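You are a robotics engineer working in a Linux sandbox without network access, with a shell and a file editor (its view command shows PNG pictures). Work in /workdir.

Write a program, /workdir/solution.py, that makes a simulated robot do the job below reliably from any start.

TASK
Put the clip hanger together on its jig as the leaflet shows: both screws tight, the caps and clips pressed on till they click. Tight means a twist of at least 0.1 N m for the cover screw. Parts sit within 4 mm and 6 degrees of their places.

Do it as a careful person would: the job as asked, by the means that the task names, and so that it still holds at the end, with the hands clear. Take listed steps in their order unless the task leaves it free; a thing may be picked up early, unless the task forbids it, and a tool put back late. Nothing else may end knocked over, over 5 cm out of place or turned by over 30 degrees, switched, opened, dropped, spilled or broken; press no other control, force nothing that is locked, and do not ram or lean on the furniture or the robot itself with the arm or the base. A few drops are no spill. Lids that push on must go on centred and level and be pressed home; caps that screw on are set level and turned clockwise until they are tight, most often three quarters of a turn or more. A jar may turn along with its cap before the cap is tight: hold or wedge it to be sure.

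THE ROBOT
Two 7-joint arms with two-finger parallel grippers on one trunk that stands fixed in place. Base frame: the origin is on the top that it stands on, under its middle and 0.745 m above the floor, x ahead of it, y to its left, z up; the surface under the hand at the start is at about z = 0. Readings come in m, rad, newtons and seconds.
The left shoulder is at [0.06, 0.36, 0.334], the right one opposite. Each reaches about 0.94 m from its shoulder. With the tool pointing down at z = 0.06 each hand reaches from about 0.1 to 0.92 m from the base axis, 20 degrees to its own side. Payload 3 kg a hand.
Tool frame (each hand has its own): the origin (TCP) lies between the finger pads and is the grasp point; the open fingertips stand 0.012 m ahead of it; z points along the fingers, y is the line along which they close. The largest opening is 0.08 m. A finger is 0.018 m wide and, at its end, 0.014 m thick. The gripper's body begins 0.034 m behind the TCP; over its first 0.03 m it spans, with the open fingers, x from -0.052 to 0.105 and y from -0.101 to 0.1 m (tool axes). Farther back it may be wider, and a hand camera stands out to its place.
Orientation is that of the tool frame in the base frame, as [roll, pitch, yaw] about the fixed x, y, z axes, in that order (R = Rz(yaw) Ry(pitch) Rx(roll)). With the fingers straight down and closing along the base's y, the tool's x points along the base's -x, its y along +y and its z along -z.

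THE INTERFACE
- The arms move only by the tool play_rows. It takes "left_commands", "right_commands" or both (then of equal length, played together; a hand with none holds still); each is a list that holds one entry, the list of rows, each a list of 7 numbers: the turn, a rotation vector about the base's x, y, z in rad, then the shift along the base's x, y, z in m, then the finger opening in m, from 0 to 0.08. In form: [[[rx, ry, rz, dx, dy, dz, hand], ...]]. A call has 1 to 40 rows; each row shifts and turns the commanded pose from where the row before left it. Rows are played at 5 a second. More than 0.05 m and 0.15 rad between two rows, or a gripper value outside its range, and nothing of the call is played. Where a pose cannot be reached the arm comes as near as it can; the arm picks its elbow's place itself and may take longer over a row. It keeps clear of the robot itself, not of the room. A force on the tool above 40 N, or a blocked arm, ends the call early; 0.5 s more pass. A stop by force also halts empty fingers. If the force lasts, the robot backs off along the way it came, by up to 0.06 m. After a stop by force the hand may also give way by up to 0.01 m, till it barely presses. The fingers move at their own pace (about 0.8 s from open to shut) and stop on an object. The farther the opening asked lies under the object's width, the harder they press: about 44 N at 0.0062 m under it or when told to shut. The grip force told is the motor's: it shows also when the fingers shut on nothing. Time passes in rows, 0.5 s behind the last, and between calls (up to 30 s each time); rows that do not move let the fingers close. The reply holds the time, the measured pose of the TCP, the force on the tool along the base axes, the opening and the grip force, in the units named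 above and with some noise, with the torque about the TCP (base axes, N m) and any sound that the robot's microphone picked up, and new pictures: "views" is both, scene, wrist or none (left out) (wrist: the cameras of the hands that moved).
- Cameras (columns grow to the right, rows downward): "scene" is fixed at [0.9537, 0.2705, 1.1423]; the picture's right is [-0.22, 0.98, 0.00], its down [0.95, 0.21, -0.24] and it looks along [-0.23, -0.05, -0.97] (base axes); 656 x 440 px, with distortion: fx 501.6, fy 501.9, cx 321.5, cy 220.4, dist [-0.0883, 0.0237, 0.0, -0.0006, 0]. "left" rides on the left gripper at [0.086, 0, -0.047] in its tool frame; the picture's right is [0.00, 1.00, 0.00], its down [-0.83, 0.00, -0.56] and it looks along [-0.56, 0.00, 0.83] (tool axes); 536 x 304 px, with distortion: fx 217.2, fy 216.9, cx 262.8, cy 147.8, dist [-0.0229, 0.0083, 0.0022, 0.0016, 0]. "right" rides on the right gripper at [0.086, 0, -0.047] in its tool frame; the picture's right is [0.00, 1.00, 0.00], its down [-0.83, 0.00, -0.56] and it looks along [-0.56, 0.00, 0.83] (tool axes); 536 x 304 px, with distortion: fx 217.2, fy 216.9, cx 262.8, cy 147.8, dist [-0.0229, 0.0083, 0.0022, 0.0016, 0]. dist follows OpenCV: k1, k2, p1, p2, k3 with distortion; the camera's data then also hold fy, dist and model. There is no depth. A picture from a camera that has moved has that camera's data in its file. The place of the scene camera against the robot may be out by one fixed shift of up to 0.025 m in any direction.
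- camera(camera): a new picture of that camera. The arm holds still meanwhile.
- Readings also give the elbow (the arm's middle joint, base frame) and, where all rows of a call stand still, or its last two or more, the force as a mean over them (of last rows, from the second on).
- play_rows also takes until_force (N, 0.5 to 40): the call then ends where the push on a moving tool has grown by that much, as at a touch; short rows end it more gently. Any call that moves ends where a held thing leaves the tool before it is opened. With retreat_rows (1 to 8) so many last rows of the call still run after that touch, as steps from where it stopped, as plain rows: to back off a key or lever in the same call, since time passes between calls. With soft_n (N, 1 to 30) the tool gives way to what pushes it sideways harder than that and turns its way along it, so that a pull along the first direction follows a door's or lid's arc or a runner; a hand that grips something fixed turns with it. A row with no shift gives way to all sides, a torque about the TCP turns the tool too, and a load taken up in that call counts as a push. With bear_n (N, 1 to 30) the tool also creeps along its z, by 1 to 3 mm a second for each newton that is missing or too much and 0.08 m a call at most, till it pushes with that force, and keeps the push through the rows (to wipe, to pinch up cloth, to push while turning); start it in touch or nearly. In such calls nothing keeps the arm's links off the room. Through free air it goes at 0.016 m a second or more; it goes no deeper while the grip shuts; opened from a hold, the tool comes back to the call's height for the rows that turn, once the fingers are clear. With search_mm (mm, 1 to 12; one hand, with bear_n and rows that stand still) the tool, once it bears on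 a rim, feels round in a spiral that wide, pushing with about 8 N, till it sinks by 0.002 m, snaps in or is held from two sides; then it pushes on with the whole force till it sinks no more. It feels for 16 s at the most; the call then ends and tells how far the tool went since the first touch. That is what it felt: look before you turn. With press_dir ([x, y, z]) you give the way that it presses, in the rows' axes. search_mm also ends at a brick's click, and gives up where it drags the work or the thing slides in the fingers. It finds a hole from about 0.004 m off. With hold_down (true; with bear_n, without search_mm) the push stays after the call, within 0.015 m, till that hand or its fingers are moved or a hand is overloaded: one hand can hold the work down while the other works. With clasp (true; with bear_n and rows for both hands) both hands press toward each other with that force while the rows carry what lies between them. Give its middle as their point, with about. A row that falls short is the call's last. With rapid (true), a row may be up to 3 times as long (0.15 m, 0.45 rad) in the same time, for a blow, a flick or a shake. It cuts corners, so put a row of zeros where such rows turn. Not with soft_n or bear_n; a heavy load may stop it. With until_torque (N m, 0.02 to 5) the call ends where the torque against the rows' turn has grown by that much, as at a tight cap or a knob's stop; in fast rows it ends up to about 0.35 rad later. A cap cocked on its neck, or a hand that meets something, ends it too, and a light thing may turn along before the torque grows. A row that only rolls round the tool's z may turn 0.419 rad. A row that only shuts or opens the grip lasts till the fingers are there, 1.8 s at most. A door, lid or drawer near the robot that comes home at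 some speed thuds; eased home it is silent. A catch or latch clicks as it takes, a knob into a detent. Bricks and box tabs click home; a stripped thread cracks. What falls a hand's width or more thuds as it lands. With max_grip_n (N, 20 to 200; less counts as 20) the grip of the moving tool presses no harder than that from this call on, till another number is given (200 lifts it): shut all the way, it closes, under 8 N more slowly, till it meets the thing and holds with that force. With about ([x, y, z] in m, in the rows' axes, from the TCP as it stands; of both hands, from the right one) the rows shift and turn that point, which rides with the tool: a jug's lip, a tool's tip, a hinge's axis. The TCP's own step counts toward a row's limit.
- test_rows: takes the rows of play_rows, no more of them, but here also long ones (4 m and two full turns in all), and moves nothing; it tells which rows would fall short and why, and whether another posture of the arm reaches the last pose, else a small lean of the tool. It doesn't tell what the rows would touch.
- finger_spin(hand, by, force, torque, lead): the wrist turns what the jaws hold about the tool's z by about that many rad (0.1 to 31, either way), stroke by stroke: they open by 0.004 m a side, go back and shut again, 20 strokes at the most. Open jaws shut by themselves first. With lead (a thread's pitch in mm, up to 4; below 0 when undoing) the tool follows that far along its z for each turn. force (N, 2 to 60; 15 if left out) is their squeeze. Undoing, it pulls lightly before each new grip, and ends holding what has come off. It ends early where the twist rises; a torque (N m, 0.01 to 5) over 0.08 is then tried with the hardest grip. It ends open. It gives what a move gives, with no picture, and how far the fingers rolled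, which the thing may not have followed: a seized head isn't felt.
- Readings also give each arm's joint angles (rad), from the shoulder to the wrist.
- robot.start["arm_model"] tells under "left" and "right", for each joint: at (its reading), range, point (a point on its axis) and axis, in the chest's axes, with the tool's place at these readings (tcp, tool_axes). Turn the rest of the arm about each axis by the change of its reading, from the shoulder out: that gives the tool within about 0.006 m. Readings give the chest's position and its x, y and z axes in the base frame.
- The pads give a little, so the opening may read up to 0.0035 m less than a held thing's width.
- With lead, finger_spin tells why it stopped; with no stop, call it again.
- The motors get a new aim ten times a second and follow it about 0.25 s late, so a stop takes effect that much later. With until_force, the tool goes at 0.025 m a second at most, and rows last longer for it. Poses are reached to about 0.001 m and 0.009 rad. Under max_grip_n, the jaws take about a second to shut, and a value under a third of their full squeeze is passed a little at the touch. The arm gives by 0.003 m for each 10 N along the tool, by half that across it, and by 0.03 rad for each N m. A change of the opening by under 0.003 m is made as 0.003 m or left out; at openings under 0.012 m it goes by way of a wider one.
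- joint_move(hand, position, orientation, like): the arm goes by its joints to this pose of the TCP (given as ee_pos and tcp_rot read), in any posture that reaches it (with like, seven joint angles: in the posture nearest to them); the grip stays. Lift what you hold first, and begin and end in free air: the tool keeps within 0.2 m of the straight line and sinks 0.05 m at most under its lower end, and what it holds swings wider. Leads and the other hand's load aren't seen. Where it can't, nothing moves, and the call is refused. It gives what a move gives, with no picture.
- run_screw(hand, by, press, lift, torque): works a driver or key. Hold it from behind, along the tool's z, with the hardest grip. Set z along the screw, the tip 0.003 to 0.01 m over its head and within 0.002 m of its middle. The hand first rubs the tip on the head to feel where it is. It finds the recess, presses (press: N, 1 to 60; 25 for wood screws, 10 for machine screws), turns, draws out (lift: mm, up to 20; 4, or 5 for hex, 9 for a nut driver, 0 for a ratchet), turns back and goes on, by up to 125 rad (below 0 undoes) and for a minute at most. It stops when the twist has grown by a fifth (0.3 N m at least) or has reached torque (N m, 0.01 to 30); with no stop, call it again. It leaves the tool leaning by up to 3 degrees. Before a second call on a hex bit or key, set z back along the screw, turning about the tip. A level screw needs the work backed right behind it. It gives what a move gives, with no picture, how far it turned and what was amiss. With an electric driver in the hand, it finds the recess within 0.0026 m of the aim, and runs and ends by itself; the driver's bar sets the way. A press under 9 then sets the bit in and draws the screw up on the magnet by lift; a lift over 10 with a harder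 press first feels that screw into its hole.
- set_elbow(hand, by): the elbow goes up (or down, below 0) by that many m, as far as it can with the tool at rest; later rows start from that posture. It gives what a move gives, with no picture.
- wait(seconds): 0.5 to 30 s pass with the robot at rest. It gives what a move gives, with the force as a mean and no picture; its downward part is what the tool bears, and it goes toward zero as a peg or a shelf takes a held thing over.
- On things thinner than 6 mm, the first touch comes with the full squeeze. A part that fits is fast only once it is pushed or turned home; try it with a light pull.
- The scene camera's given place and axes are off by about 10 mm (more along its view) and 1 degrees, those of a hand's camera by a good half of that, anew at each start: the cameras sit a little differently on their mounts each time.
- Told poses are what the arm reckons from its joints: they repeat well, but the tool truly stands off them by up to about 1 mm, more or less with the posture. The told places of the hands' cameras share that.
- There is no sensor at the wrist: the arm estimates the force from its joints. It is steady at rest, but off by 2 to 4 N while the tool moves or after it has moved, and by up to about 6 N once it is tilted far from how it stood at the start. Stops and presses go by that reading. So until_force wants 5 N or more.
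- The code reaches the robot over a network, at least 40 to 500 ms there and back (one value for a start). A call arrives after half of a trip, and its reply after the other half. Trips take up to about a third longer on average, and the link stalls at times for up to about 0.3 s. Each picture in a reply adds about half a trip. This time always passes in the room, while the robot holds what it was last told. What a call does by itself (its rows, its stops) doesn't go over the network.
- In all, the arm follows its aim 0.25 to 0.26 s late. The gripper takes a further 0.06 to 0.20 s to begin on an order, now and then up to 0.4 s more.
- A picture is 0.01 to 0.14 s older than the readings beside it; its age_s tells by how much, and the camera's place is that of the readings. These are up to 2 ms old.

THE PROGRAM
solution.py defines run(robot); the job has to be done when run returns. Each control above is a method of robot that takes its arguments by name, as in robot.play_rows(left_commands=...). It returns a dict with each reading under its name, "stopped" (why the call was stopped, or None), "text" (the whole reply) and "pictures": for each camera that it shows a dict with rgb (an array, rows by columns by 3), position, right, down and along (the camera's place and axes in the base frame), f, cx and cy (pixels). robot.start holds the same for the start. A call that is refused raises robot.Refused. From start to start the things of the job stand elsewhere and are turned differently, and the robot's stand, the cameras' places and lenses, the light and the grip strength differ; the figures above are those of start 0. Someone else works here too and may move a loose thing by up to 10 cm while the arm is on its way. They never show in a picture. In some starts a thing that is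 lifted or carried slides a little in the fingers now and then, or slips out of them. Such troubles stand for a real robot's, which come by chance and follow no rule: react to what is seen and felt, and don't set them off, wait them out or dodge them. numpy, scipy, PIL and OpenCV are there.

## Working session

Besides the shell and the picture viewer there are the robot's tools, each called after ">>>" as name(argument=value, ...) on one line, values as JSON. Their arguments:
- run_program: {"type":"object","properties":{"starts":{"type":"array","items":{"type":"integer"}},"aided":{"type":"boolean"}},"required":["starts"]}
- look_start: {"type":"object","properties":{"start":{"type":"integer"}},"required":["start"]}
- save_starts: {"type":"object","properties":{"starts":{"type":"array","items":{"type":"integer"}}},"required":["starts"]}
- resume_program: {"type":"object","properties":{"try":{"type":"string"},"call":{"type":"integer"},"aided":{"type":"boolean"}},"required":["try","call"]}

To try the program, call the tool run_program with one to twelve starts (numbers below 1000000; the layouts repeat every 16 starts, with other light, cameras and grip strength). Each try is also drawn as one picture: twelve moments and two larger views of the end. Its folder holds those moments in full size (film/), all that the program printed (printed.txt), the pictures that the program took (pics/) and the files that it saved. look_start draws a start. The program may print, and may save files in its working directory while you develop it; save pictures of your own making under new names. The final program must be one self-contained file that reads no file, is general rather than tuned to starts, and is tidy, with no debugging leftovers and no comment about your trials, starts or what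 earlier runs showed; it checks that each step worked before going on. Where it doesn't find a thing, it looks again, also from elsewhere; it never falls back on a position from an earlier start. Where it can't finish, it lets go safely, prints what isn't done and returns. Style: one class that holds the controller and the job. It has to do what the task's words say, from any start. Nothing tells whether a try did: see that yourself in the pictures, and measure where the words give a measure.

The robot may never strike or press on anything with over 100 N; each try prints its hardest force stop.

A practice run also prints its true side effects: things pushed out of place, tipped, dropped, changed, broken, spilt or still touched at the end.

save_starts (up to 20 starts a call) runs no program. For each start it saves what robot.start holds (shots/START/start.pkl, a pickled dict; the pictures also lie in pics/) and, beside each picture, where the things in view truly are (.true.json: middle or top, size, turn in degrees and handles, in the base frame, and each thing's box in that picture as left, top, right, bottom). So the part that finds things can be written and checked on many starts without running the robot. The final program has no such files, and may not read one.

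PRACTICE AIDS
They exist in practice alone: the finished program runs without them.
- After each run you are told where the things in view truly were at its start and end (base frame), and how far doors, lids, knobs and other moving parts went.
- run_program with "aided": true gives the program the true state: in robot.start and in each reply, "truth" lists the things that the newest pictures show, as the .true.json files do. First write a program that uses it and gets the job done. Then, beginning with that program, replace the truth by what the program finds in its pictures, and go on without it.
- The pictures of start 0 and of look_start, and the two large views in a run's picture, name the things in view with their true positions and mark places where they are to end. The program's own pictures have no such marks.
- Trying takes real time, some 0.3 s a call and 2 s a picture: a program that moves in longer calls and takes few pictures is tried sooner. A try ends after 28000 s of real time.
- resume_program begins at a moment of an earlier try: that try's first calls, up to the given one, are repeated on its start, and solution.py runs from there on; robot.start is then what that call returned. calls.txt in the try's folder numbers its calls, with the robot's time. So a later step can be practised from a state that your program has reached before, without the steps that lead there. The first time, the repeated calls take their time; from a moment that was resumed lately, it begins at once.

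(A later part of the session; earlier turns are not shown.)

```bash
cd /workdir; tail -30 runs/060_start249/log.txt | cut -c1-260; wc -l src/*; ls keep
```

```text
  spot clip 0.72 (156.5 216.7 0.0 y50.0 t0.0)
seek [v102] clip [166.6 209.    7. ] 60 clip(159.6 216.1 0.0 y45.0 t0.0) True -> (156.5 216.7 0.0 y50.0 t0.0) 
  fit refine [50] 1.00 [ 0.22 -0.92  0.16  0.24 -0.06 -3.78]
  fit refine [50] 1.00 [-0.45  0.16  0.    0.    0.    0.41]
measure clip(159.6 216.1 0.0 y45.0 t0.0) (156.5 216.7 0.0 y50.0 t0.0) [v102] -> [1.00 (156.9 216.1 0.0 y46.6 t0.0)] err [-2.8 -1.8  0. ] yaw 179.6 tilt 0
  fit refine [50] 1.00 [-0.09  0.95  0.54  0.1  -0.18  1.41]
  fit refine [50] 1.00 [-1.77  0.96  0.    0.    0.    0.25]
measure clip(159.6 216.1 0.0 y45.0 t0.0) (159.6 216.1 0.0 y45.0 t0.0) [v102] -> [1.00 (156.9 216.1 0.0 y46.7 t0.0)] err [-2.8 -1.8  0. ] yaw 179.7 tilt 0
inspect left clip(171.4 202.3 0.0 y-133.4 t0.0) -> [v102] 
   #720 1576s raiseelbow l set_elbow by=0.30 (241.4 229.8 74.9 y-164.7 t39.8) w79.9 F [-2.  1.  2.] q0.2/646  
   #721 1579s travel l   (341.6 291.4 108.7 y-108.0 t19.4) w79.9 F [-2.  1.  0.] q0.1/657  
   #722 1582s travel l   (451.3 359.7 138.0 y-45.7 t4.0) w79.9 F [-1.  0.  1.] q0.2/655  
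   #723 1583s raiseelbow l set_elbow by=0.30 (451.2 359.6 138.0 y-45.8 t4.0) w79.9 F [-1.  0.  1.] q0.2/655  
   #724 1587s movejoints l joint_move like=[0.00 0.13 0.00 2.65 -2.70 -0.38] (318.2 292.4 107.1 y-98.8 t9.0) w79.9 F [1. 0. 1.] [ 0.14  0.13 -0.16  2.66 -2.65 -0.38  0.95]  
   #725 1590s movejoints l joint_move like=[0.02 0.13 -0.02 2.65 -2.70 -0.38] (318.3 292.4 107.1 y-98.8 t9.0) w79.9 F [1. 0. 1.] [ 0.14  0.13 -0.16  2.66 -2.65 -0.38  0.95]  
   #726 1591s movejoints l joint_move like=[-0.07 0.09 0.11 2.71 -2.70 -0.35] (299.4 281.9 107.0 y-97.4 t9.2) w79.9 F [1. 0. 2.] [-0.03  0.09  0.06  2.71 -2.68 -0.35  1.04]  
   #727 1593s movejoints l joint_move like=[-0.29 0.08 0.38 2.76 -2.70 -0.31] (279.8 270.6 101.5 y-96.4 t9.5) w79.9 F [0. 1. 2.] [-0.26  0.08  0.34  2.76 -2.67 -0.31  1.09]  
   #728 1594s movejoints l joint_move like=[-0.53 0.08 0.67 2.81 -2.70 -0.26] (260.9 260.2 95.8 y-95.0 t9.3) w79.9 F [0. 1. 2.] [-0.53  0.08  0.68  2.8  -2.71 -0.26  1.21]  
   #729 1595s movejoints l joint_move like=[-0.72 0.09 0.92 2.85 -2.70 -0.22] (241.1 249.6 90.3 y-93.8 t9.3) w79.9 F [1. 0. 2.] [-0.58  0.06  0.74  2.87 -2.58 -0.22  1.12]  
   #730 1597s movejoints l joint_move like=[-0.84 0.07 1.05 2.85 -2.70 -0.23] (240.6 250.1 93.9 y-93.8 t9.3) w79.9 F [ 0. -1.  1.] [-0.61  0.04  0.76  2.88 -2.54 -0.24  1.06]  
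   #731 1598s movejoints l joint_move like=[-0.56 0.07 0.71 2.81 -2.70 -0.27] (260.9 260.0 98.6 y-95.2 t9.3) w79.9 F [-0. -1.  2.] [-0.54  0.06  0.69  2.81 -2.7  -0.27  1.2 ]  
   #732 1599s movejoints l joint_move like=[-0.29 0.08 0.38 2.76 -2.70 -0.31] (279.9 270.9 103.0 y-96.4 t9.2) w79.9 F [-2. -1.  2.] [-0.24  0.08  0.33  2.76 -2.7  -0.32  1.12]  
   #733 1600s movejoints l joint_move like=[-0.08 0.09 0.12 2.71 -2.70 -0.35] (299.1 281.4 106.4 y-97.5 t9.2) w79.9 F [-2. -1.  2.] [-0.04  0.1   0.08  2.7  -2.69 -0.36  1.06]  
   #734 1602s movejoints l joint_move like=[0.00 0.13 -0.00 2.65 -2.70 -0.38] (318.5 292.2 106.8 y-99.1 t9.3) w79.9 F [-2.  1.  0.] [-0.06  0.13  0.06  2.65 -2.72 -0.38  1.02]  
   #735 1602s movejoints l joint_move like=[0.00 0.13 -0.00 2.65 -2.70 -0.38] (318.4 292.2 106.8 y-99.1 t9.2) w79.9 F [-2.  1.  0.] [-0.06  0.13  0.06  2.65 -2.72 -0.38  1.02]  
   #736 1604s travel l   (318.4 292.2 106.8 y-99.1 t9.2) w67.0 F [-2.  1.  0.] [-0.06  0.13  0.06  2.65 -2.72 -0.38  1.02]  
   #737 1608s movejoints l joint_move like=[0.00 -0.08 0.00 2.80 0.00 0.35] (451.6 359.5 138.8 y-46.0 t4.2) w67.0 F [ 1. -0.  1.] [ 0.09 -0.08 -0.09  2.8  -0.03  0.35 -0.78]  
   #738 1612s travel l   (429.4 619.8 319.4 y0.3 t0.4) w67.0 F [-1. -0.  2.] q-0.2/660  
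   #739 1613s raiseelbow l set_elbow by=0.30 (429.5 619.5 319.4 y0.3 t0.4) w67.0 F [-1. -1.  1.] q-0.2/660  
END 
  133 src/a_geometry.py
  178 src/b_models.py
   45 src/c_camera.py
  407 src/d_vision.py
  186 src/e_robot.py
  141 src/f_plan.py
  146 src/g_survey.py
  242 src/h_pick.py
  237 src/i_fit.py
   93 src/j_job.py
 1808 total
solution_058.py
src_058
```

```bash
cd /workdir; cat src/e_robot.py
```

```text
class Assembler:
    """The controller and the job.

    A hand's pose is that of its upright frame: the origin is the grasp point, z points back along the fingers,
    y is the closing line and the camera is on the side of -x.
    """

    def __init__(self, robot):
        self.robot = robot
        self.reply = robot.start
        self.arms = robot.start["arm_model"]
        self.chest = 1000 * np.array(robot.start["chest position"])
        self.aim = {hand: self.hand(hand) for hand in HANDS}
        self.opening = dict.fromkeys(HANDS, WIDE)
        self.mount = {camera: np.eye(4) for camera in HANDS + ("scene",)}
        self.cast = {camera: cast_of(picture["rgb"].astype(np.float32))
                     for camera, picture in robot.start["pictures"].items()}
        self.held = dict.fromkeys(HANDS)
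        self.things = [self.thing("base", shift(*self.shoulder(hand)[:2])) for hand in HANDS]
        self.ceiling = 275.0
        self.jig = None
        self.flipped = False
        self.heard = ""
        self.misses = []

    # ------------------------------------------------------------ readings

    def call(self, control, **arguments):
        self.reply = getattr(self.robot, control)(**arguments)
        self.heard += str(self.reply.get("heard") or "")
        return self.reply

    @property
    def clicked(self):
        return "snap" in self.heard or "click" in self.heard

    def hand(self, hand):
        pose = shift(*1000 * np.array(self.reply[hand + "_ee_pos"]))
        pose[:3, :3] = Rotation.from_euler("xyz", self.reply[hand + "_tcp_rot"]).as_matrix()
        return pose @ DOWN

    def width(self, hand):
        return 1000 * self.reply[hand + "_gripper_width"]

    def force(self, hand):
        return np.array(self.reply[hand + "_contact_force"])

    def view(self, camera, picture):
        told = shift(*1000 * np.array(picture["position"]))
        told[:3, :3] = Rotation.from_matrix(np.c_[picture["right"], picture["down"], picture["along"]]).as_matrix()
        view = SimpleNamespace(
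            camera=camera, rgb=picture["rgb"].astype(np.float32), told=told, pose=told @ self.mount[camera],
            matrix=np.array([[picture["f"], 0, picture["cx"]], [0, picture.get("fy", picture["f"]), picture["cy"]],
                             [0, 0, 1]]),
            lens=np.array(picture.get("dist", np.zeros(5)), float), cast=self.cast[camera],
            clear=np.pad(np.ones(np.array(picture["rgb"].shape[:2]) - 4, np.float32), 2))
        view.maps = colours(view.rgb, view.cast)
        if camera in HANDS:
            view.hand, view.width = self.hand(camera), self.width(camera)
            self.mask_fingers(view, 0.5 if self.mount[camera][:3, 3].any() else 7.0)
        return view

    @staticmethod
    def mask_fingers(view, margin):
        half = view.width / 2
        for side in (-1, 1):
            for levels in (((-TIP, 0, 14.5, 9), (9, 0, 15.5, 9.5)), ((9, 6, 15.5, 9.5), (34, 14, 30, 11))):
                corners = [(sx * (depth + margin), side * (half + y), z - margin)
                           for z, inner, outer, depth in levels for y in (inner - margin, outer + margin)
                           for sx in (-1, 1)]
                cv2.fillConvexPoly(view.clear, shadow(view, apply(view.hand, corners)), 0)

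    def snap(self, hand):
        """A picture from the hand's camera, with the arm at rest."""
        self.play(hand, [self.aim[hand]] * 2, views="wrist")
        return self.view(hand, self.reply["pictures"][hand])

    # ------------------------------------------------------------ the arms

    def shoulder(self, hand):
        return self.chest + 1000 * np.array(self.arms[hand]["point"][0])

    def side(self, hand):
        """The way round that the arm's first joint turns: the arms are mirror images."""
        return self.arms[hand]["axis"][0][2]

    def distance(self, hand, pose):
        return norm(pose[:2, 3] - self.shoulder(hand)[:2])

    def nearest(self, pose):
        return min(HANDS, key=lambda hand: self.distance(hand, pose))

    def bearing(self, hand, pose):
        """The direction from the shoulder to the pose."""
        x, y, _ = pose[:3, 3] - self.shoulder(hand)
        return np.degrees(np.arctan2(y, x))

    def twist(self, hand, pose):
        """The hand's yaw, counted the way round that its wrist can go."""
        middle = self.bearing(hand, pose) + self.side(hand) * (185 if self.flipped else 45)
        return middle + wrap(yaw_of(pose) - middle)

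    def links(self, hand, angles):
        """The hand's pose and the joints' points and axes at these joint angles."""
        arm = self.arms[hand]
        pose, points, axes = shift(*self.chest), [], []
        for point, axis, angle in zip(1000 * np.array(arm["point"]), unit(np.array(arm["axis"])), angles - arm["at"]):
            points.append(apply(pose, point))
            axes.append(pose[:3, :3] @ axis)
            joint = spin(*np.degrees(angle) * axis)
            joint[:3, 3] = point - joint[:3, :3] @ point
            pose = pose @ joint
        tool = shift(*1000 * np.array(arm["tcp"]))
        tool[:3, :3] = np.array(arm["tool_axes"]).T
        return pose @ tool @ DOWN, np.array(points), np.array(axes)

    def posture(self, hand, pose):
        """The joint angles with the elbow up and the hand at the pose, or None if that is hard on the arm."""
        if self.distance(OTHER[hand], pose) < 260:
            return None
        bearing = self.bearing(hand, pose)
        first, last = np.radians((bearing, bearing - self.twist(hand, pose))) * self.side(hand)
        if self.flipped:
            angles, free = np.array([first, 0.35, 0.1, 2.8, -2.7, 0.1, last + 2.45]), [0, 1, 2, 3, 5, 6]
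        else:
            angles, free = np.array([first, 0.7, 0, 1.8, 0, 0.8, last]), [0, 1, 3, 4, 5, 6]
        for _ in range(16):
            now, points, axes = self.links(hand, angles)
            turn = cv2.Rodrigues(pose[:3, :3] @ now[:3, :3].T)[0].ravel()
            error = np.r_[(pose[:3, 3] - now[:3, 3]) / 300, turn]
            if norm(error) < 0.002:
                low, high = np.array(self.arms[hand]["range"]).T
                easy = angles[3] > 0.62 and (self.flipped or abs(angles[4]) < (1.7 if angles[5] > 0.3 else 1.3))
                return angles if easy and np.all(np.minimum(angles - low, high - angles) > JOINT_MARGINS) else None
            jacobian = np.c_[np.cross(axes, now[:3, 3] - points) / 300, axes].T[:, free]
            step = jacobian.T @ np.linalg.solve(jacobian @ jacobian.T + 1e-4 * np.eye(6), error)
            angles[free] += step * min(1, 0.5 / np.abs(step).max())
        return None

    def line(self, hand, start, end, stride=25.0):
        """Poses from start to end, a row apart, turning the way round that the wrist can go."""
        ends = np.array([np.r_[pose[:3, 3], turn_of(pose @ spin(z=-yaw_of(pose)))[:2], self.twist(hand, pose)]
                         for pose in (start, end)])
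        span = ends[1] - ends[0]
        count = int(max(norm(span[:3]) / stride, (norm(span[3:5]) + abs(span[5])) / 8)) + 1
        return [shift(x, y, z) @ spin(a, b) @ spin(z=yaw)
                for x, y, z, a, b, yaw in np.linspace(*ends, count + 1)[1:]]

    def play(self, hand, poses, opening=None, **options):
        """Runs the hand through the poses; returns why it was stopped, or None."""
        if opening is not None:
            self.opening[hand] = float(np.clip(opening, 0, WIDE))
        for first in range(0, len(poses), 40):
            track = [self.aim[hand]] + poses[first:first + 40]
            steps = [gap(a, b) for a, b in zip(track, track[1:])]
            rows = [[*map(float, np.radians(step[3:])), *map(float, step[:3] / 1000), self.opening[hand] / 1000]
                    for step in steps]
            reply = self.call("play_rows", **{hand + "_commands": [rows]}, **options)
            short = any(key.startswith(hand + " hand out of reach") for key in reply)
            astray = np.abs(gap(track[-1], self.hand(hand))).max() > 1.8
            self.aim[hand] = self.hand(hand) if reply["stopped"] or astray else track[-1]
            self.check_hold(hand)
            if reply["stopped"] or short:
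                return reply["stopped"] or "out of reach"
        return None

    def move(self, hand, pose, stride=25.0, **options):
        return self.play(hand, self.line(hand, self.aim[hand], pose, stride), **options)

    def move_joints(self, hand, angles):
        tool = self.links(hand, angles)[0] @ DOWN
        self.call("joint_move", hand=hand, position=(tool[:3, 3] / 1000).tolist(), like=angles.tolist(),
                  orientation=Rotation.from_matrix(tool[:3, :3]).as_euler("xyz").tolist())
        self.aim[hand] = self.hand(hand)

    def raise_elbow(self, hand):
        if abs(self.reply[hand + "_joint angles"][2]) > 0.15 and not self.flipped:
            self.call("set_elbow", hand=hand, by=0.3)

    def unwind(self, hand):
        """Rolls the hand back from wherever the wrist has spun it."""
        roll = np.degrees(self.reply[hand + "_joint angles"][6]) * self.side(hand)
        angles = np.linspace(0, roll, int(abs(roll) / 8) + 2)[1:]
        self.play(hand, [self.aim[hand] @ spin(z=angle) for angle in angles])
```

```bash
cd /workdir; cat src/f_plan.py; cat src/h_pick.py
```

```text
    # ------------------------------------------------------------ keeping clear

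    @staticmethod
    def thing(kind, pose):
        return SimpleNamespace(kind=kind, pose=pose, model=MODELS[kind], fitted=False, unseen=0)

    @staticmethod
    def heights(things):
        """A map of how high the things stand, one mm to a cell."""
        prisms = [apply(thing.pose, prism) for thing in things for prism in thing.model.prisms]
        heights = np.zeros((2000, 1400), np.float32)
        for prism in sorted(prisms, key=lambda prism: prism[:, 2].max()):
            hull = cv2.convexHull(np.int32(16 * (prism[:, :2] - CORNER)))
            cv2.fillConvexPoly(heights, hull, prism[:, 2].max(), shift=4)
        return heights

    def lying(self, without=None):
        """The known things that are in no hand."""
        apart = [held.thing for held in self.held.values() if held] + [without]
        return [thing for thing in self.things if not any(thing is other for other in apart)]

    def relief(self, without=None, caution=1):
        """The height of all that lies about, widened by 2, 7 and 12 mm, or not at all if caution is 0."""
        heights = np.maximum(self.heights(self.lying(without)), self.ceiling)
        return {margin: cv2.dilate(heights, np.ones((2 * margin * caution + 1,) * 2)) for margin in (2, 7, 12)}

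    @staticmethod
    def height_at(heights, points):
        column, row = np.clip(np.round(points[..., :2] - CORNER).astype(int), 0, (1399, 1999)).T
        return heights[row, column].T

    def depth(self, heights, points, floor=0.0):
        """How far the deepest of the points lies in the relief; below zero, how far it is above it."""
        return (np.maximum(self.height_at(heights, points), floor) - points[:, 2]).max()

    @staticmethod
    def fingers(opening):
        return np.array([(x, side * (opening / 2 + y), z) for side in (-1, 1) for x in np.linspace(-9, 9, 5)
                         for y, z in ((0, -TIP), (5, -TIP), (10, -TIP), (14, -TIP), (16, 9), (22, 17), (28, 25))])

    def bulk(self, hand, angles):
        """Points on the gripper's body and the arm at these joint angles."""
        pose, joints, axes = self.links(hand, angles)
        back = axes[4] * np.sign(axes[4] @ (joints[3] - joints[4]))
        inward = axes[5] * self.side(hand)
        balls = [(apply(pose, (0, 0, 207)), 55), (joints[4], 75)]
        balls += [(joints[3] + aside * axes[3], 72) for aside in (-70, 0, 70)]
        balls += [(centre, 75) for centre in np.linspace(joints[1], joints[2], 12)]
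        balls += [(joints[4] + along * back + aside * inward, radius + along / 15) for along in range(0, 331, 30)
                  for aside, radius in ((0, 62), (np.interp(along, (120, 270), (82, 10)), 54))]
        points = np.vstack([centre + radius * BALL for centre, radius in balls])
        return np.vstack([apply(pose, BODY), points[norm(points[:, :2] - joints[0, :2], axis=1) > 120]])

    def is_clear(self, hand, pose, relief, margin=4.0):
        angles = self.posture(hand, pose)
        return angles is not None and self.depth(relief[7], self.bulk(hand, angles)) < -margin

    def hoist(self, hand, pose, low, floor, relief):
        """The pose, raised till the arm and the low points on the hand are clear, and the cost of its posture."""
        pose = shift(z=max(self.depth(relief[12], apply(pose, low), floor) + 8, 0)) @ pose
        for _ in range(8):
            angles = self.posture(hand, pose)
            depth = self.depth(relief[12], apply(pose, BODY) if angles is None else self.bulk(hand, angles))
            if depth < -6 or pose[2, 3] > 400:
                break
            pose = shift(z=min(depth + 10, 60)) @ pose
        return pose, 50 * (angles is None) + 200 * (depth > 0)

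    def way(self, hand, stops, relief):
        """The poses of the lowest clear way through the stops, and its cost."""
        flat = stops[:1] + [pose for a, b in zip(stops, stops[1:]) for pose in self.line(hand, a, b)]
        held = self.held[hand]
        low = self.fingers(self.opening[hand])
        if held:
            low = np.vstack([low, apply(held.pose, held.thing.model.skin)])
        floor = 0 if len(flat) < 5 else 20 if held else 45
        heights = [self.hoist(hand, pose, low, floor, relief)[0][2, 3] for pose in flat]
        poses, costs = zip(*(self.hoist(hand, shift(z=height - pose[2, 3]) @ pose, low, floor, relief)
                             for pose, height in zip(flat, ndimage.maximum_filter1d(heights, 3))))
        lift = sum(raised[2, 3] - pose[2, 3] for raised, pose in zip(poses, flat))
        corners = [stops[0], *poses, stops[-1]]
        return (len(flat) + sum(costs) + lift / (20 if held else 100),
                [pose for a, b in zip(corners, corners[1:]) for pose in self.line(hand, a, b, 40)])

    def travel(self, hand, goal, opening=None):
        """Takes the hand to the goal, over or round everything known; returns why it was stopped, or None.

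        The elbow sinks as the hand turns, so it is raised again after each part of the turn. A flipped wrist
        would drift back in rows, so it goes by the joints.
        """
        if opening is not None:
            self.opening[hand] = opening
        self.raise_elbow(hand)
        start, relief = self.aim[hand], self.relief()
        cost, poses = self.way(hand, [start, goal], relief)
        direct = self.line(hand, start, goal)
        if cost > 2 * len(direct) + 15:
            for radius in (120, 240):
                for x, y in arc(0, 0, radius, range(0, 360, 60)):
                    other = self.way(hand, [start, shift(x, y) @ direct[len(direct) // 2], goal], relief)
                    cost, poses = min((cost, poses), other, key=lambda way: way[0])
        if self.flipped:
            for angles in (self.posture(hand, pose) for pose in poses):
                if angles is not None:
                    self.move_joints(hand, angles)
            return self.move(hand, goal)
        turned = np.cumsum([norm(gap(a, b)[3:]) for a, b in zip([start] + poses, poses)])
        legs = turned // (turned[-1] / (turned[-1] // 65 + 1) + 0.01)
        for leg in np.unique(legs):
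            stopped = self.play(hand, [pose for pose, own in zip(poses, legs) if own == leg])
            if stopped:
                return stopped
            self.raise_elbow(hand)
        return None

    def flip_wrist(self, hand):
        """Swings the wrist over, where there is room, so that the hand can get close to its own shoulder; or back."""
        heights = self.relief()[12]

        def danger(swing):
            return max(-70, *(self.depth(heights, self.bulk(hand, angles)) for angles in swing))

        swing = min((SWING + (turn, 0, 0, 0, 0, 0, 0) for turn in (0, -0.2, 0.2, -0.4, 0.4, -0.7, -1, -1.3)), key=danger)
        start, end = swing[[-1, 0] if self.flipped else [0, -1]]
        if not self.carry(hand, self.links(hand, start)[0]):
            raise RuntimeError("there is no room to flip the wrist")
        self.move_joints(hand, end)
        self.flipped = not self.flipped

    def viewpoint(self, hand, point, distance, yaw, pitch=20.0):
        """A clear pose from which the hand's camera looks at the point, as near to the wish as can be."""
        relief = self.relief()
        changes = sorted((abs(turn) / 45 + abs(tip) / 12 + farther / 30, turn, tip, farther)
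                         for turn in range(-180, 180, 30) for tip in range(-50, 21, 10) for farther in range(0, 241, 30))
        for _, turn, tip, farther in changes:
            pose = shift(*point) @ spin(z=yaw + turn) @ spin(y=pitch + tip) @ shift(*-LENS - SIGHT * (distance + farther))
            if self.depth(relief[12], apply(pose, self.fingers(self.opening[hand])), 15) < -8:
                if self.is_clear(hand, pose, relief, 10):
                    return pose
        return None

    # ------------------------------------------------------------ taking and carrying

    def missed(self, pose):
        """How often a grip or a resting place like this one has come to nothing."""
        return sum(norm(gap(pose, miss)[:3]) < 12 and norm(gap(pose, miss)[3:]) < 20 for miss in self.misses)

    def has_room(self, pose, opening, width, relief):
        fingers = np.vstack([self.fingers(opening), self.fingers(width)])
        return self.depth(relief[2], apply(pose, fingers)) < 0 and self.depth(relief[7], apply(pose, BODY)) < -4

    def can_reach(self, hand, pose, relief):
        return self.is_clear(hand, pose, relief) and self.posture(hand, shift(z=30) @ pose) is not None

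    def fitters(self, seats):
        """The hands that reach as far as these seats."""
        return [hand for hand in HANDS if self.distance(hand, seats[0]) < 760]

    def best_seat(self, hand, hold, seats, relief):
        """Of the seats on which the hand can fit a part that it holds so, the easiest for its wrist; or None."""
        seats = sorted(seats, key=lambda seat: abs(self.twist(hand, seat @ hold.pose) - self.bearing(hand, seat)))
        return next((seat for seat in seats if hold.suits and self.distance(hand, seat @ hold.pose) < 770
                     and self.can_reach(hand, seat @ hold.pose, relief)), None)

    def best_hold(self, thing, seats, hands, relief, direct=False):
        """The best way to take the thing, or None; seat is set if the hand can go on to fit it there."""
        best = None
        for hold in thing.model.holds:
            if best and hold.cost >= best.cost or direct and not hold.suits:
                continue
            pose = thing.pose @ hold.pose
            for hand in hands if self.has_room(pose, hold.opening, hold.width, relief) else ():
                if self.can_reach(hand, pose, relief):
                    seat = self.best_seat(hand, hold, seats, relief)
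                    detour = 0 if seat is not None else 4 if hand in self.fitters(seats) else 4.8
                    cost = hold.cost + detour + 1.5 * self.missed(thing.pose @ hold.spot) + self.distance(hand, pose) / 1000
                    if (not best or cost < best.cost) and not (direct and seat is None):
                        best = SimpleNamespace(hand=hand, hold=hold, seat=seat, cost=cost, flipped=self.flipped)
        return best

    def plan(self, thing, seats, hands=HANDS):
        """The best hold with room to spare, else one that only just has room, else one with the wrist flipped."""
        for flipped, caution in product((False, True), (1, 0)):
            self.flipped = flipped
            plan = self.best_hold(thing, seats, hands, self.relief(thing, caution))
            self.flipped = False
            if plan:
                return plan
        return None

    def measure(self, thing, pose, views):
        """A loose part's exact pose from a rough one, after the share of its edges that agree with it."""
        kind = thing.kind
        views = [self.hide_others(view, kind, thing, False) for view in views]
        if kind == "screw":
            middle = apply(pose, thing.model.middle)
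            return best_of([refine_screw(views, middle, floor, rest) for rest in (LYING, PROPPED)
                            for floor in self.floors(kind, shift(*middle), 9)])
        if kind == "cap":
            pose, share = refine(views, kind, pose, LEVEL)
            return share, shift(*pose[:3, 3])
        pose, share = refine(views, kind, pose, FREE)
        floor = min(self.floors(kind, pose), key=lambda floor: abs(floor - pose[2, 3]))
        if kind != "hook" and tilt_of(pose) < (25 if kind == "bar" else 8) and abs(pose[2, 3] - floor) < 6:
            flat, flat_share = refine(views, kind, frame(*pose[:2, 3], floor, yaw_of(pose)), LEVEL)
            if flat_share > share - 0.1:
                return flat_share, flat
        return share, pose

    def inspect(self, hand, thing):
        """Looks closely at a loose part and notes how it lies; returns the views, none if it isn't there."""
        kind, middle = thing.kind, apply(thing.pose, thing.model.middle)
        yaw, pitch = self.bearing(hand, thing.pose) + 110 * thing.unseen, 20
        if kind in ACROSS:
            yaw, pitch = yaw + wrap(2 * (yaw_of(thing.pose) + ACROSS[kind] - yaw)) / 2, 0 if kind == "clip" else 20
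        views = self.look(hand, middle, NEAR.get(kind, 130), yaw, pitch)
        if kind == "screw" and views:
            views += self.look(hand, middle, 110, yaw_of(views[0].hand) + (-90 if hand == "left" else 90), 5)
        for work in (True, False) if views else ():
            poses = [pose for pose in (self.seek(views, kind, middle, 60, thing, work), thing.pose) if pose is not None]
            share, pose = best_of([self.measure(thing, pose, views) for pose in poses])
            if share > (0.46 if kind == "screw" else 0.55):
                thing.pose = pose @ frame(0, -20, 0, 180) if kind == "clip" and jaw_sign(views[0], pose) < 0 else pose
                return views
        thing.unseen += 1
        return []

    def find_again(self, hand, thing):
        """Seeks a part that is not where it was: first round that place, then on the whole table."""
        middle = apply(thing.pose, thing.model.middle)
        for turn in (0, 70):
            views = self.look(hand, middle, 280, self.bearing(hand, thing.pose) + turn)
            pose = self.seek(views, thing.kind, middle, 200, thing)
            if pose is not None:
                thing.pose = pose
                return
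        self.survey()

    def set_fingers(self, hand, opening):
        self.play(hand, [self.aim[hand]], opening)

    def ease(self, hand):
        """Takes the pressure off after a touch."""
        self.move(hand, shift(z=max(self.force(hand)[2], 0) / STIFFNESS) @ self.aim[hand])

    def is_unmoved(self, thing, view):
        if thing.kind == "screw":
            share, pose = self.measure(thing, thing.pose, [view])
            seen, noted = (project(view, apply(each, thing.model.middle)) for each in (pose, thing.pose))
            return share > 0.3 and norm(seen - noted) < 15
        layers = layers_of(self.hide_others(view, thing.kind, thing, False), thing.kind, thing.pose)
        return fit(layers, thing.pose, (2, 2, 1, 1, 1, 1), (6, 3, 1.5))[1] > 0.5

    def note_held(self, hand, thing, pose):
        """Notes the thing as lying so in the hand's frame, and where it comes from."""
        self.held[hand] = SimpleNamespace(thing=thing, pose=pose, width=self.width(hand), source=self.hand(hand) @ pose)

    def pick(self, hand, thing, hold, views):
        """Grips the thing, if a last look finds it unmoved; returns whether it is in the hand."""
        planned = thing.pose @ hold.pose
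        self.travel(hand, shift(z=45) @ planned, hold.opening)
        view = self.snap(hand)
        if not self.is_unmoved(thing, view):
            return False
        _, thing.pose = self.measure(thing, thing.pose, views + [view])
        goal = thing.pose @ hold.pose
        if norm(gap(planned, goal)[3:]) > 15:
            return False
        self.move(hand, shift(z=30) @ goal)
        if self.move(hand, goal, 4, until_force=8):
            self.ease(hand)
        x, _, z = (inv(goal) @ self.hand(hand))[:3, 3]
        if z < 2.5:
            self.set_fingers(hand, 0)
            if -hold.play - 2 < self.width(hand) - hold.width < hold.play and self.width(hand) > 1.5:
                self.note_held(hand, thing, shift(-x, 0, -z) @ hold.grasp)
                return True
            self.set_fingers(hand, hold.opening)
        self.move(hand, shift(z=30) @ goal)
        return False

    def pick_flipped(self, hand, thing, hold, views):
        self.flip_wrist(hand)
        try:
            return self.pick(hand, thing, hold, views)
        finally:
            while self.flipped:
                with suppress(InterruptedError):
                    self.flip_wrist(hand)

    def let_go(self, hand, spare=8.0):
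        """Opens the fingers and lifts the hand off."""
        held, self.held[hand] = self.held[hand], None
        held.thing.pose = self.hand(hand) @ held.pose
        self.set_fingers(hand, max(held.width + spare, 14))
        self.move(hand, shift(z=30) @ self.aim[hand], 10)

    def check_hold(self, hand):
        """Breaks off the step if the part has left the hand, and notes it as lying below."""
        held = self.held[hand]
        if held and abs(self.width(hand) - held.width) > min(2.5, held.width / 2):
            self.let_go(hand)
            floor = self.height_at(self.heights(self.work()), apply(held.thing.pose, held.thing.model.middle))
            held.thing.pose = frame(*held.thing.pose[:2, 3], floor, yaw_of(held.thing.pose))
            raise InterruptedError(f"the {held.thing.kind} slipped out")

    def carry(self, hand, goal):
        """Takes the held part to the hand's goal; returns whether it arrived."""
        return any(not self.travel(hand, goal) for _ in range(3))

    def free_places(self, hand, relief):
        """Poses on and round the jig in which the held part would lie flat and clear, the handiest first."""
        thing, now, grasp = self.held[hand].thing, self.aim[hand], inv(self.held[hand].pose)
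        rest = LYING if thing.kind == "screw" else shift(*-thing.model.middle[:2])
        spots = np.array([(x, y, 0) for x in range(-400, 401, 20) for y in range(-130, 211, 20)], float)
        ground, places = np.minimum(self.heights([self.jig]), PLATE_TOP), []
        for yaw in range(0, 360, 30):
            points = spots[:, None] + apply(spin(z=yaw) @ rest, thing.model.skin)
            low = self.height_at(ground, apply(self.jig.pose, points)).min(1)
            high = self.height_at(relief[12], apply(self.jig.pose, points)).max(1)
            inside = np.all(np.abs(points[..., :2] - (0, 40)) < (430, 190), axis=(1, 2))
            free = inside & (low == high)
            for (x, y, _), floor in zip(spots[free], low[free]):
                pose = self.jig.pose @ frame(x, y, floor, yaw) @ rest
                turn = abs(self.twist(hand, pose @ grasp) - self.twist(hand, now))
                places.append((norm(pose[:2, 3] - thing.pose[:2, 3]) / 100 + turn / 90 + (floor == 0), pose))
        return [pose for _, pose in sorted(places, key=lambda place: place[0])]

    def resting_places(self, hand, seats):
        """Free places from which a hand that reaches the seat can take the held part, if possible so as to suit it."""
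        held, relief = self.held[hand], self.relief()
        kind, fitters = held.thing.kind, self.fitters(seats)
        demands = [(True, 12)] * (kind == "screw") + [(True, 3), (False, 3)]
        for (direct, doubt), pose in product(demands, self.free_places(hand, relief)):
            near = [other for other in fitters if self.distance(other, pose) < 730]
            if near and not self.missed(pose) and self.can_reach(hand, pose @ inv(held.pose), relief):
                landings = (self.thing(kind, nudge(pose, (0, 0, 0, 0, 0, turn))) for turn in (0, -doubt, doubt))
                if all(self.best_hold(landing, seats, near, relief, direct) for landing in landings):
                    yield pose

    def put_down(self, hand, pose):
        goal = pose @ inv(self.held[hand].pose)
        if self.carry(hand, shift(z=14) @ goal):
            if self.move(hand, shift(z=-4) @ goal, 2, until_force=6):
                self.ease(hand)
            self.let_go(hand)

    def ferry(self, hand, seats):
        """Lays the held part down where it can be taken anew, or else where it came from."""
        thing = self.held[hand].thing
        for pose in chain(islice(self.resting_places(hand, seats), 3), [self.held[hand].source]):
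            self.misses.append(pose)
            self.put_down(hand, pose)
            if not self.held[hand]:
                return
        raise RuntimeError(f"the {thing.kind} could not be laid down")

    def take(self, kind, seats):
        """Gets a loose part of this kind into a hand that can fit it; returns that hand and its seat."""
        for _ in range(12):
            loose = [thing for thing in self.things if thing.kind == kind and not thing.fitted]
            if not loose:
                self.survey()
                continue
            in_the_way = [thing for thing in loose if norm(gap(thing.pose, seats[0])[:2]) < 30]
            plans = [(self.plan(thing, seats), thing) for thing in in_the_way or loose]
            plan, thing = min(plans, key=lambda pair: pair[0].cost if pair[0] else np.inf)
            hand = plan.hand if plan else self.nearest(thing.pose)
            views = self.inspect(hand, thing)
            if not views:
                self.find_again(hand, thing)
                continue
            plan = self.plan(thing, seats, [hand])
            if not plan:
                continue
            if not (self.pick_flipped if plan.flipped else self.pick)(hand, thing, plan.hold, views):
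                self.misses.append(thing.pose @ plan.hold.spot)
            elif plan.seat is None:
                self.ferry(hand, seats)
            else:
                return hand, plan.seat
        raise RuntimeError(f"the {kind} could not be taken")
```

```bash
cd /workdir; cat src/i_fit.py src/j_job.py; cat runs/060_start249/printed.txt | tail -5; tail -5 runs/060_start249/calls.txt | cut -c1-400
```

```text
    # ------------------------------------------------------------ fitting parts

    def work(self):
        return [self.jig] + [thing for thing in self.things if thing.fitted]

    def part(self, kind):
        return next(thing for thing in self.work() if thing.kind == kind)

    def layer(self, view, thing, heights):
        """What fit needs to find those edges of a thing that nothing hides."""
        edges = carried(thing.pose, thing.model.edges)
        rays = unit(view.pose[:3, 3] - edges[:, :3])
        starts = edges[:, :3] + edges[:, 3:6] * 0.7 + (0, 0, 1.5)
        points = starts[:, None] + rays[:, None] * np.arange(0, 70, 1.5)[:, None]
        free = np.all(self.height_at(heights, points) < points[..., 2], axis=1)
        return view, view.rgb @ TINTS.get(thing.kind, RED), thing.model.edges[free]

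    def locate(self, view, things):
        """The move that takes these things from where they are noted to where the view shows them."""
        heights = self.heights(self.lying())
        layers = [(view, image, carried(inv(self.jig.pose) @ thing.pose, edges)) for thing in things
                  if thing.model.edges is not None for _, image, edges in [self.layer(view, thing, heights)] if len(edges)]
        pose, share = fit(layers, self.jig.pose, (2, 2, 1, 0.3, 0.3, 0.5), (4, 2.5, 1.5))
        return pose @ inv(self.jig.pose)

    def measure_held(self, hand, view):
        """Notes how a long part lies in the hand, in which it may have slid down and tipped."""
        held = self.held[hand]
        layers = [(view, image, carried(held.pose, edges))
                  for _, image, edges in layers_of(view, held.thing.kind, view.hand @ held.pose)]
        trials = [(0.55, held.pose)]
        for slides in ([(0, 0)], [(z, pitch) for z in (-2, -5, -8) for pitch in (-4, 0, 4)]):
            for z, pitch in slides:
                for reaches in ((4, 2, 1.5), (7, 4, 2, 1.5)):
                    pose, share = fit(layers, view.hand @ shift(z=z) @ spin(y=pitch), (2, 1, 1.5, 0.5, 3, 1), reaches)
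                    slide = norm(gap(np.eye(4), inv(view.hand) @ pose) / (1, 1, 4, 1, 2, 1))
                    pose = inv(view.hand) @ pose @ held.pose
                    if slide < 6 and apply(pose, held.thing.model.skin)[:, 2].max() > -TIP:
                        trials.append((share - 0.03 * slide, pose))
            if best_of(trials)[0] > 0.65:
                break
        _, held.pose = best_of(trials)
        held.thing.pose = view.hand @ held.pose

    def aim_at(self, hand, seat):
        """The hand's pose that puts its part on the seat, by a picture that shows both."""
        view = self.snap(hand)
        if self.held[hand].thing.model.size > 100:
            self.measure_held(hand, view)
        seen = self.locate(masked(view, [self.held[hand].thing], 2), self.work()) @ seat
        return frame(*seen[:2, 3], seat[2, 3], yaw_of(seen)) @ inv(self.held[hand].pose)

    def settle(self, hand, goal):
        """Comes down to the goal, always from the same side because the joints stick, and makes good what is amiss."""
        out = unit(np.r_[goal[:2, 3] - self.shoulder(hand)[:2], 0])
        aside = np.r_[-3 * out[1], 3 * out[0], 10, 1.5 * out[:2], 2]
        target = goal
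        for _ in range(2):
            self.play(hand, self.line(hand, self.aim[hand], nudge(target, aside))
                      + [nudge(target, share * aside) for share in (1, 0.6, 0.3, 0.1, 0, 0)])
            error = gap(self.hand(hand), goal)
            if norm(error[:2]) < 0.45 and norm(error[3:5]) < 0.4 and abs(error[5]) < 0.25:
                break
            target = nudge(self.aim[hand], error)

    def lower(self, hand, goal, beyond, force=7.0):
        """Goes straight down till it touches; returns how far the hand then is above the goal."""
        drop = self.hand(hand)[2, 3] - goal[2, 3] + beyond
        touched = self.move(hand, shift(z=-drop) @ self.aim[hand], 1.2, until_force=force)
        height = self.hand(hand)[2, 3] - goal[2, 3]
        if touched:
            self.ease(hand)
        return height

    def feel(self, hand, goal, reach=3.0, force=10.0):
        """Feels round for the way down; returns how far the hand then is above the goal."""
        self.play(hand, [self.aim[hand]] * 2, bear_n=force, search_mm=reach, press_dir=[0, 0, -1])
        self.aim[hand] = self.hand(hand)
        return self.hand(hand)[2, 3] - goal[2, 3]

    def insert(self, hand, seat, depth):
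        """Lowers the held part onto its seat, whose guides it meets that far above; returns whether it is there."""
        for _ in range(3):
            if not self.carry(hand, shift(z=depth + 25) @ seat @ inv(self.held[hand].pose)):
                return False
            goal = self.aim_at(hand, seat)
            self.move(hand, shift(z=depth + 6) @ goal)
            goal = self.aim_at(hand, seat)
            self.settle(hand, shift(z=depth + 3) @ goal)
            height = self.lower(hand, goal, 4)
            for _ in range(2):
                if height > 2 and not self.clicked:
                    height = self.feel(hand, goal)
            held = self.held[hand]
            astray = drift(apply(held.pose, held.thing.model.skin), self.hand(hand), goal)
            if self.clicked or height < max(depth / 3, 2.5) and astray < 6:
                return True
            self.move(hand, shift(z=depth + 6) @ goal, 5)
        return False

    def press(self, hand, slant):
        """Pushes down ever harder, and toward the hook by the share slant of that, till it clicks."""
        rest, start, total = self.force(hand) * (1, 1, 0), self.hand(hand), np.zeros(3)
        for _ in range(24):
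            force = self.force(hand) - rest
            step = np.r_[(force[:2] + slant * max(force[2], 0) * self.jig.pose[:2, 1]) / 8, -1.2]
            if self.clicked or norm(self.force(hand)) > 37:
                break
            if self.play(hand, [shift(*step) @ self.aim[hand]] * 2):
                return self.ease(hand)
            total += step
        self.move(hand, shift(*-total) @ shift(z=gap(start, self.hand(hand))[2]) @ self.aim[hand], 3)
        self.aim[hand] = self.hand(hand)

    def review(self, hand, point):
        """Looks at this point of the work and notes where its parts lie now; returns the view."""
        x, y, z = apply(inv(self.jig.pose), point)
        view, = self.look_on_jig(hand, x / 2, y / 2, 170, z=z)
        view.pose = inv(self.locate(view, [self.jig])) @ view.pose
        heights = self.heights(self.lying())
        for thing in self.work()[1:]:
            if thing.model.edges is not None:
                layer = self.layer(view, thing, heights)
                if len(layer[2]) > max(len(thing.model.edges) / 3, 12):
                    thing.pose, _ = fit([layer], thing.pose, LEVEL, (4, 2.5, 1.5))
        return view

    def check(self, hand, thing, seat):
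        """Looks whether the part lies on its seat."""
        thing.pose, thing.fitted = seat, True
        view = self.review(hand, apply(seat, thing.model.middle))
        pose, share = fit([self.layer(view, thing, self.heights(self.lying()))], thing.pose, LEVEL, (4, 2.5, 1.5))
        thing.fitted = share > (0.4 if thing.kind == "bar" else 0.55) and drift(thing.model.skin, pose, seat) < 4.5
        return thing.fitted

    def touch(self, hand, point, opening):
        """Lowers the fingertips onto what stands up to 10 mm above the point; returns how high that is."""
        goal = frame(*point, self.bearing(hand, shift(*point))) @ shift(z=TIP)
        self.park(OTHER[hand])
        self.travel(hand, shift(z=22) @ goal, opening)
        self.settle(hand, shift(z=13) @ goal)
        return self.lower(hand, goal, 3, 6)

    def straddle(self, hand, top, opening=20):
        """Takes the closed fingers from the top of a screw's head, at this height, to its two sides."""
        self.move(hand, shift(z=3) @ self.aim[hand])
        self.set_fingers(hand, opening)
        self.move(hand, shift(z=top + TIP - 3.2 - self.aim[hand][2, 3]) @ self.aim[hand], 2)

    def lift_off(self, hand):
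        self.set_fingers(hand, 20)
        self.move(hand, shift(z=12) @ self.aim[hand], 6)

    def pluck(self, hand, thing, top):
        """Lifts out a screw that has not found its thread."""
        self.straddle(hand, top - 3, 28)
        self.set_fingers(hand, 0)
        if self.width(hand) > 3:
            self.note_held(hand, thing, shift(z=-TIP - 9) @ LYING)

    def run_down(self, hand, thing, seat):
        """Turns the screw that is set in its hole till its head is on the cover; returns whether it is."""
        self.let_go(hand, 6)
        point = (*seat[:2, 3], self.part("cover").pose[2, 3] + 5)
        thing.pose, thing.fitted = seat, True
        cover = self.touch(hand, point, 22)
        self.lift_off(hand)
        heads = [np.inf] * 2
        while True:
            head = self.touch(hand, point, 0) - cover
            if cover > 2.5 or not 4.5 < head < min(9.65, heads[-2] - 0.7):
                break
            heads.append(head)
            self.straddle(hand, point[2] + cover + head)
            self.call("finger_spin", hand=hand, by=min(2 * np.pi * (head - 3.5), 19), force=20, torque=0.08, lead=1)
            self.aim[hand] = self.hand(hand)
            self.lift_off(hand)
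            self.unwind(hand)
        if cover < 2.5 and 5 <= head < 8 and len(heads) > 2:
            raise RuntimeError("a screw does not run down")
        if 8 <= head < 14:
            self.pluck(hand, thing, point[2] + cover + head)
        self.move(hand, shift(z=15) @ self.aim[hand], 6)
        thing.fitted = cover < 2.5 and 3 < head < 5
        thing.pose = shift(*point) @ (shift(z=-11) if thing.fitted else LYING)
        return thing.fitted

    def tighten(self, hand, screw):
        """Turns a screw that is run down, with the hardest grip, till it has twice resisted from the start of a stroke."""
        point, firm = apply(screw.pose, (0, 0, 11)), 0
        for _ in range(3):
            self.straddle(hand, point[2] + self.touch(hand, point, 0))
            start = self.aim[hand]
            for _ in range(4):
                self.move(hand, start @ spin(z=50))
                self.set_fingers(hand, 0)
                gripped = abs(self.width(hand) - 10) < 2.5
                if gripped:
                    firm += "torque" in str(self.move(hand, start @ spin(z=15), until_torque=0.13))
                    self.move(hand, start @ spin(z=-60), until_torque=0.35)
                self.set_fingers(hand, 20)
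                if firm >= 2 or not gripped:
                    break
            self.lift_off(hand)
            if firm >= 2:
                return
        raise RuntimeError("a screw did not get tight")

    def leave(self, hand, thing, seat):
        """Lets go of a part that only has to lie on its seat; returns whether it does."""
        self.let_go(hand, 6)
        return self.check(hand, thing, seat)

    def press_top(self, hand, kind, pose):
        """Presses with the closed fingertips on a cap or a clip that lies so."""
        self.touch(hand, apply(pose, (0, 1, 14) if kind == "clip" else (0, 0, 15.5)), 0)
        self.press(hand, 0.15 * (kind == "clip"))
        self.move(hand, shift(z=20) @ self.aim[hand], 6)

    def snap_on(self, hand, thing, seat):
        """Presses the held part on, with the fingertips if the grip won't do; returns whether it clicked home."""
        with suppress(InterruptedError):
            self.press(hand, 0.3 * (thing.kind == "clip"))
            self.let_go(hand, 6)
        if not self.clicked and self.check(hand, thing, seat):
            self.press_top(hand, thing.kind, seat)
        if self.clicked:
            self.check(hand, thing, shift(z=-2) @ seat)
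        thing.fitted = self.clicked
        return thing.fitted

    def is_home(self, cap):
        """Presses on a cap once more; returns whether nothing clicked or popped."""
        self.heard = ""
        self.press_top(self.nearest(cap.pose), "cap", cap.pose)
        return not self.heard

    # ------------------------------------------------------------ the job

    def studs(self):
        """Where the studs of the hanger's arms stand, by the side that they are on."""
        return {side: apply(self.part(kind).pose, (side * STUD[0], STUD[1], 14))
                for side, kind in ((1, "right arm"), (-1, "left arm"))}

    def place_of(self, kind, side):
        """The pose in which a part comes to rest on the work, before it is screwed or pressed home."""
        if kind == "yoke":
            return self.jig.pose @ shift(z=PLATE_TOP)
        if kind == "cap":
            return shift(*self.studs()[side][:2], 44)
        if kind == "clip":
            return level(self.part("bar").pose) @ shift(side * 85, -27, 2)
        if kind == "bar":
            right, left = self.studs().values()
            return frame(*(right + left) / 2, np.degrees(np.arctan2(*(right - left)[1::-1])))
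        yoke, facing = self.part("yoke").pose, yaw_of(self.jig.pose)
        middle = frame(*yoke[:2, 3], 0, facing + wrap(2 * (yaw_of(yoke) - facing)) / 2)
        return middle @ {"cover": shift(z=30), "screw": shift(side * 24, 0, 29.2)}.get(kind, shift(z=16))

    def fit_part(self, kind, side, depth):
        """Takes a part, fits it and makes sure that it sits; if not, takes it again."""
        finish = {"screw": self.run_down, "cap": self.snap_on, "clip": self.snap_on}.get(kind, self.leave)
        for _ in range(7):
            place = self.place_of(kind, side)
            seats = [place @ spin(z=yaw) for yaw in range(0, 360, max(MODELS[kind].turn, 30))]
            with suppress(InterruptedError):
                hand, seat = self.take(kind, seats)
                thing, self.heard = self.held[hand].thing, ""
                if self.insert(hand, seat, depth) and finish(hand, thing, seat):
                    return
                if self.held[hand]:
                    self.ferry(hand, seats)
        raise RuntimeError(f"the {kind} could not be fitted")

    def tighten_screws(self):
        for screw in self.work():
            if screw.kind == "screw":
                self.tighten(self.nearest(screw.pose), screw)
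        self.review(self.nearest(self.jig.pose), apply(self.jig.pose, (0, -60, 30)))

    def secure_caps(self):
        caps = [thing for thing in self.work() if thing.kind == "cap"]
        if not any(all([self.is_home(cap) for cap in caps]) for _ in range(4)):
            raise RuntimeError("a cap does not stay on")

    def withdraw(self):
        """Lays down whatever is still held and takes both hands away from the work."""
        for hand in HANDS:
            with suppress(InterruptedError, RuntimeError):
                if self.held[hand]:
                    self.ferry(hand, [self.jig.pose])
            with suppress(InterruptedError):
                if self.held[hand]:
                    self.lower(hand, shift(z=-self.hand(hand)[2, 3]) @ self.hand(hand), 0)
                    self.let_go(hand)
            self.park(hand)

    def assemble(self):
        """Goes through the leaflet's steps; a part is given by its kind, its side and the depth of its guides."""
        steps = [("yoke", self.fit_part, "yoke", 0, 5),
                 ("hook", self.fit_part, "hook", 0, 12),
                 ("right arm", self.fit_part, "right arm", 1, 19),
                 ("left arm", self.fit_part, "left arm", -1, 19),
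                 ("cover", self.fit_part, "cover", 0, 5),
                 ("right screw", self.fit_part, "screw", 1, 6),
                 ("left screw", self.fit_part, "screw", -1, 6),
                 ("tightening the screws", self.tighten_screws),
                 ("bar", self.fit_part, "bar", 0, 19),
                 ("right cap", self.fit_part, "cap", 1, 5),
                 ("left cap", self.fit_part, "cap", -1, 5),
                 ("pressing the caps home", self.secure_caps),
                 ("right clip", self.fit_part, "clip", 1, 10),
                 ("left clip", self.fit_part, "clip", -1, 10),
                 ("checking the caps", self.secure_caps)]
        try:
            self.prepare()
            while steps:
                _, step, *arguments = steps[0]
                step(*arguments)
                steps.pop(0)
        except (RuntimeError, self.robot.Refused) as error:
            print(f"Stopped: {error}. Not done: {', '.join(name for name, *_ in steps)}.")
        else:
            print("The clip hanger is put together.")
        self.withdraw()


def run(robot):
    Assembler(robot).assemble()
Stopped: it found no way there; nothing moved. Not done: left clip, checking the caps.
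[] 739 calls 31s real
735 1602.3 s joint_move
736 1603.7 s play_rows
737 1608.3 s joint_move
738 1612.0 s play_rows
739 1613.0 s set_elbow
```

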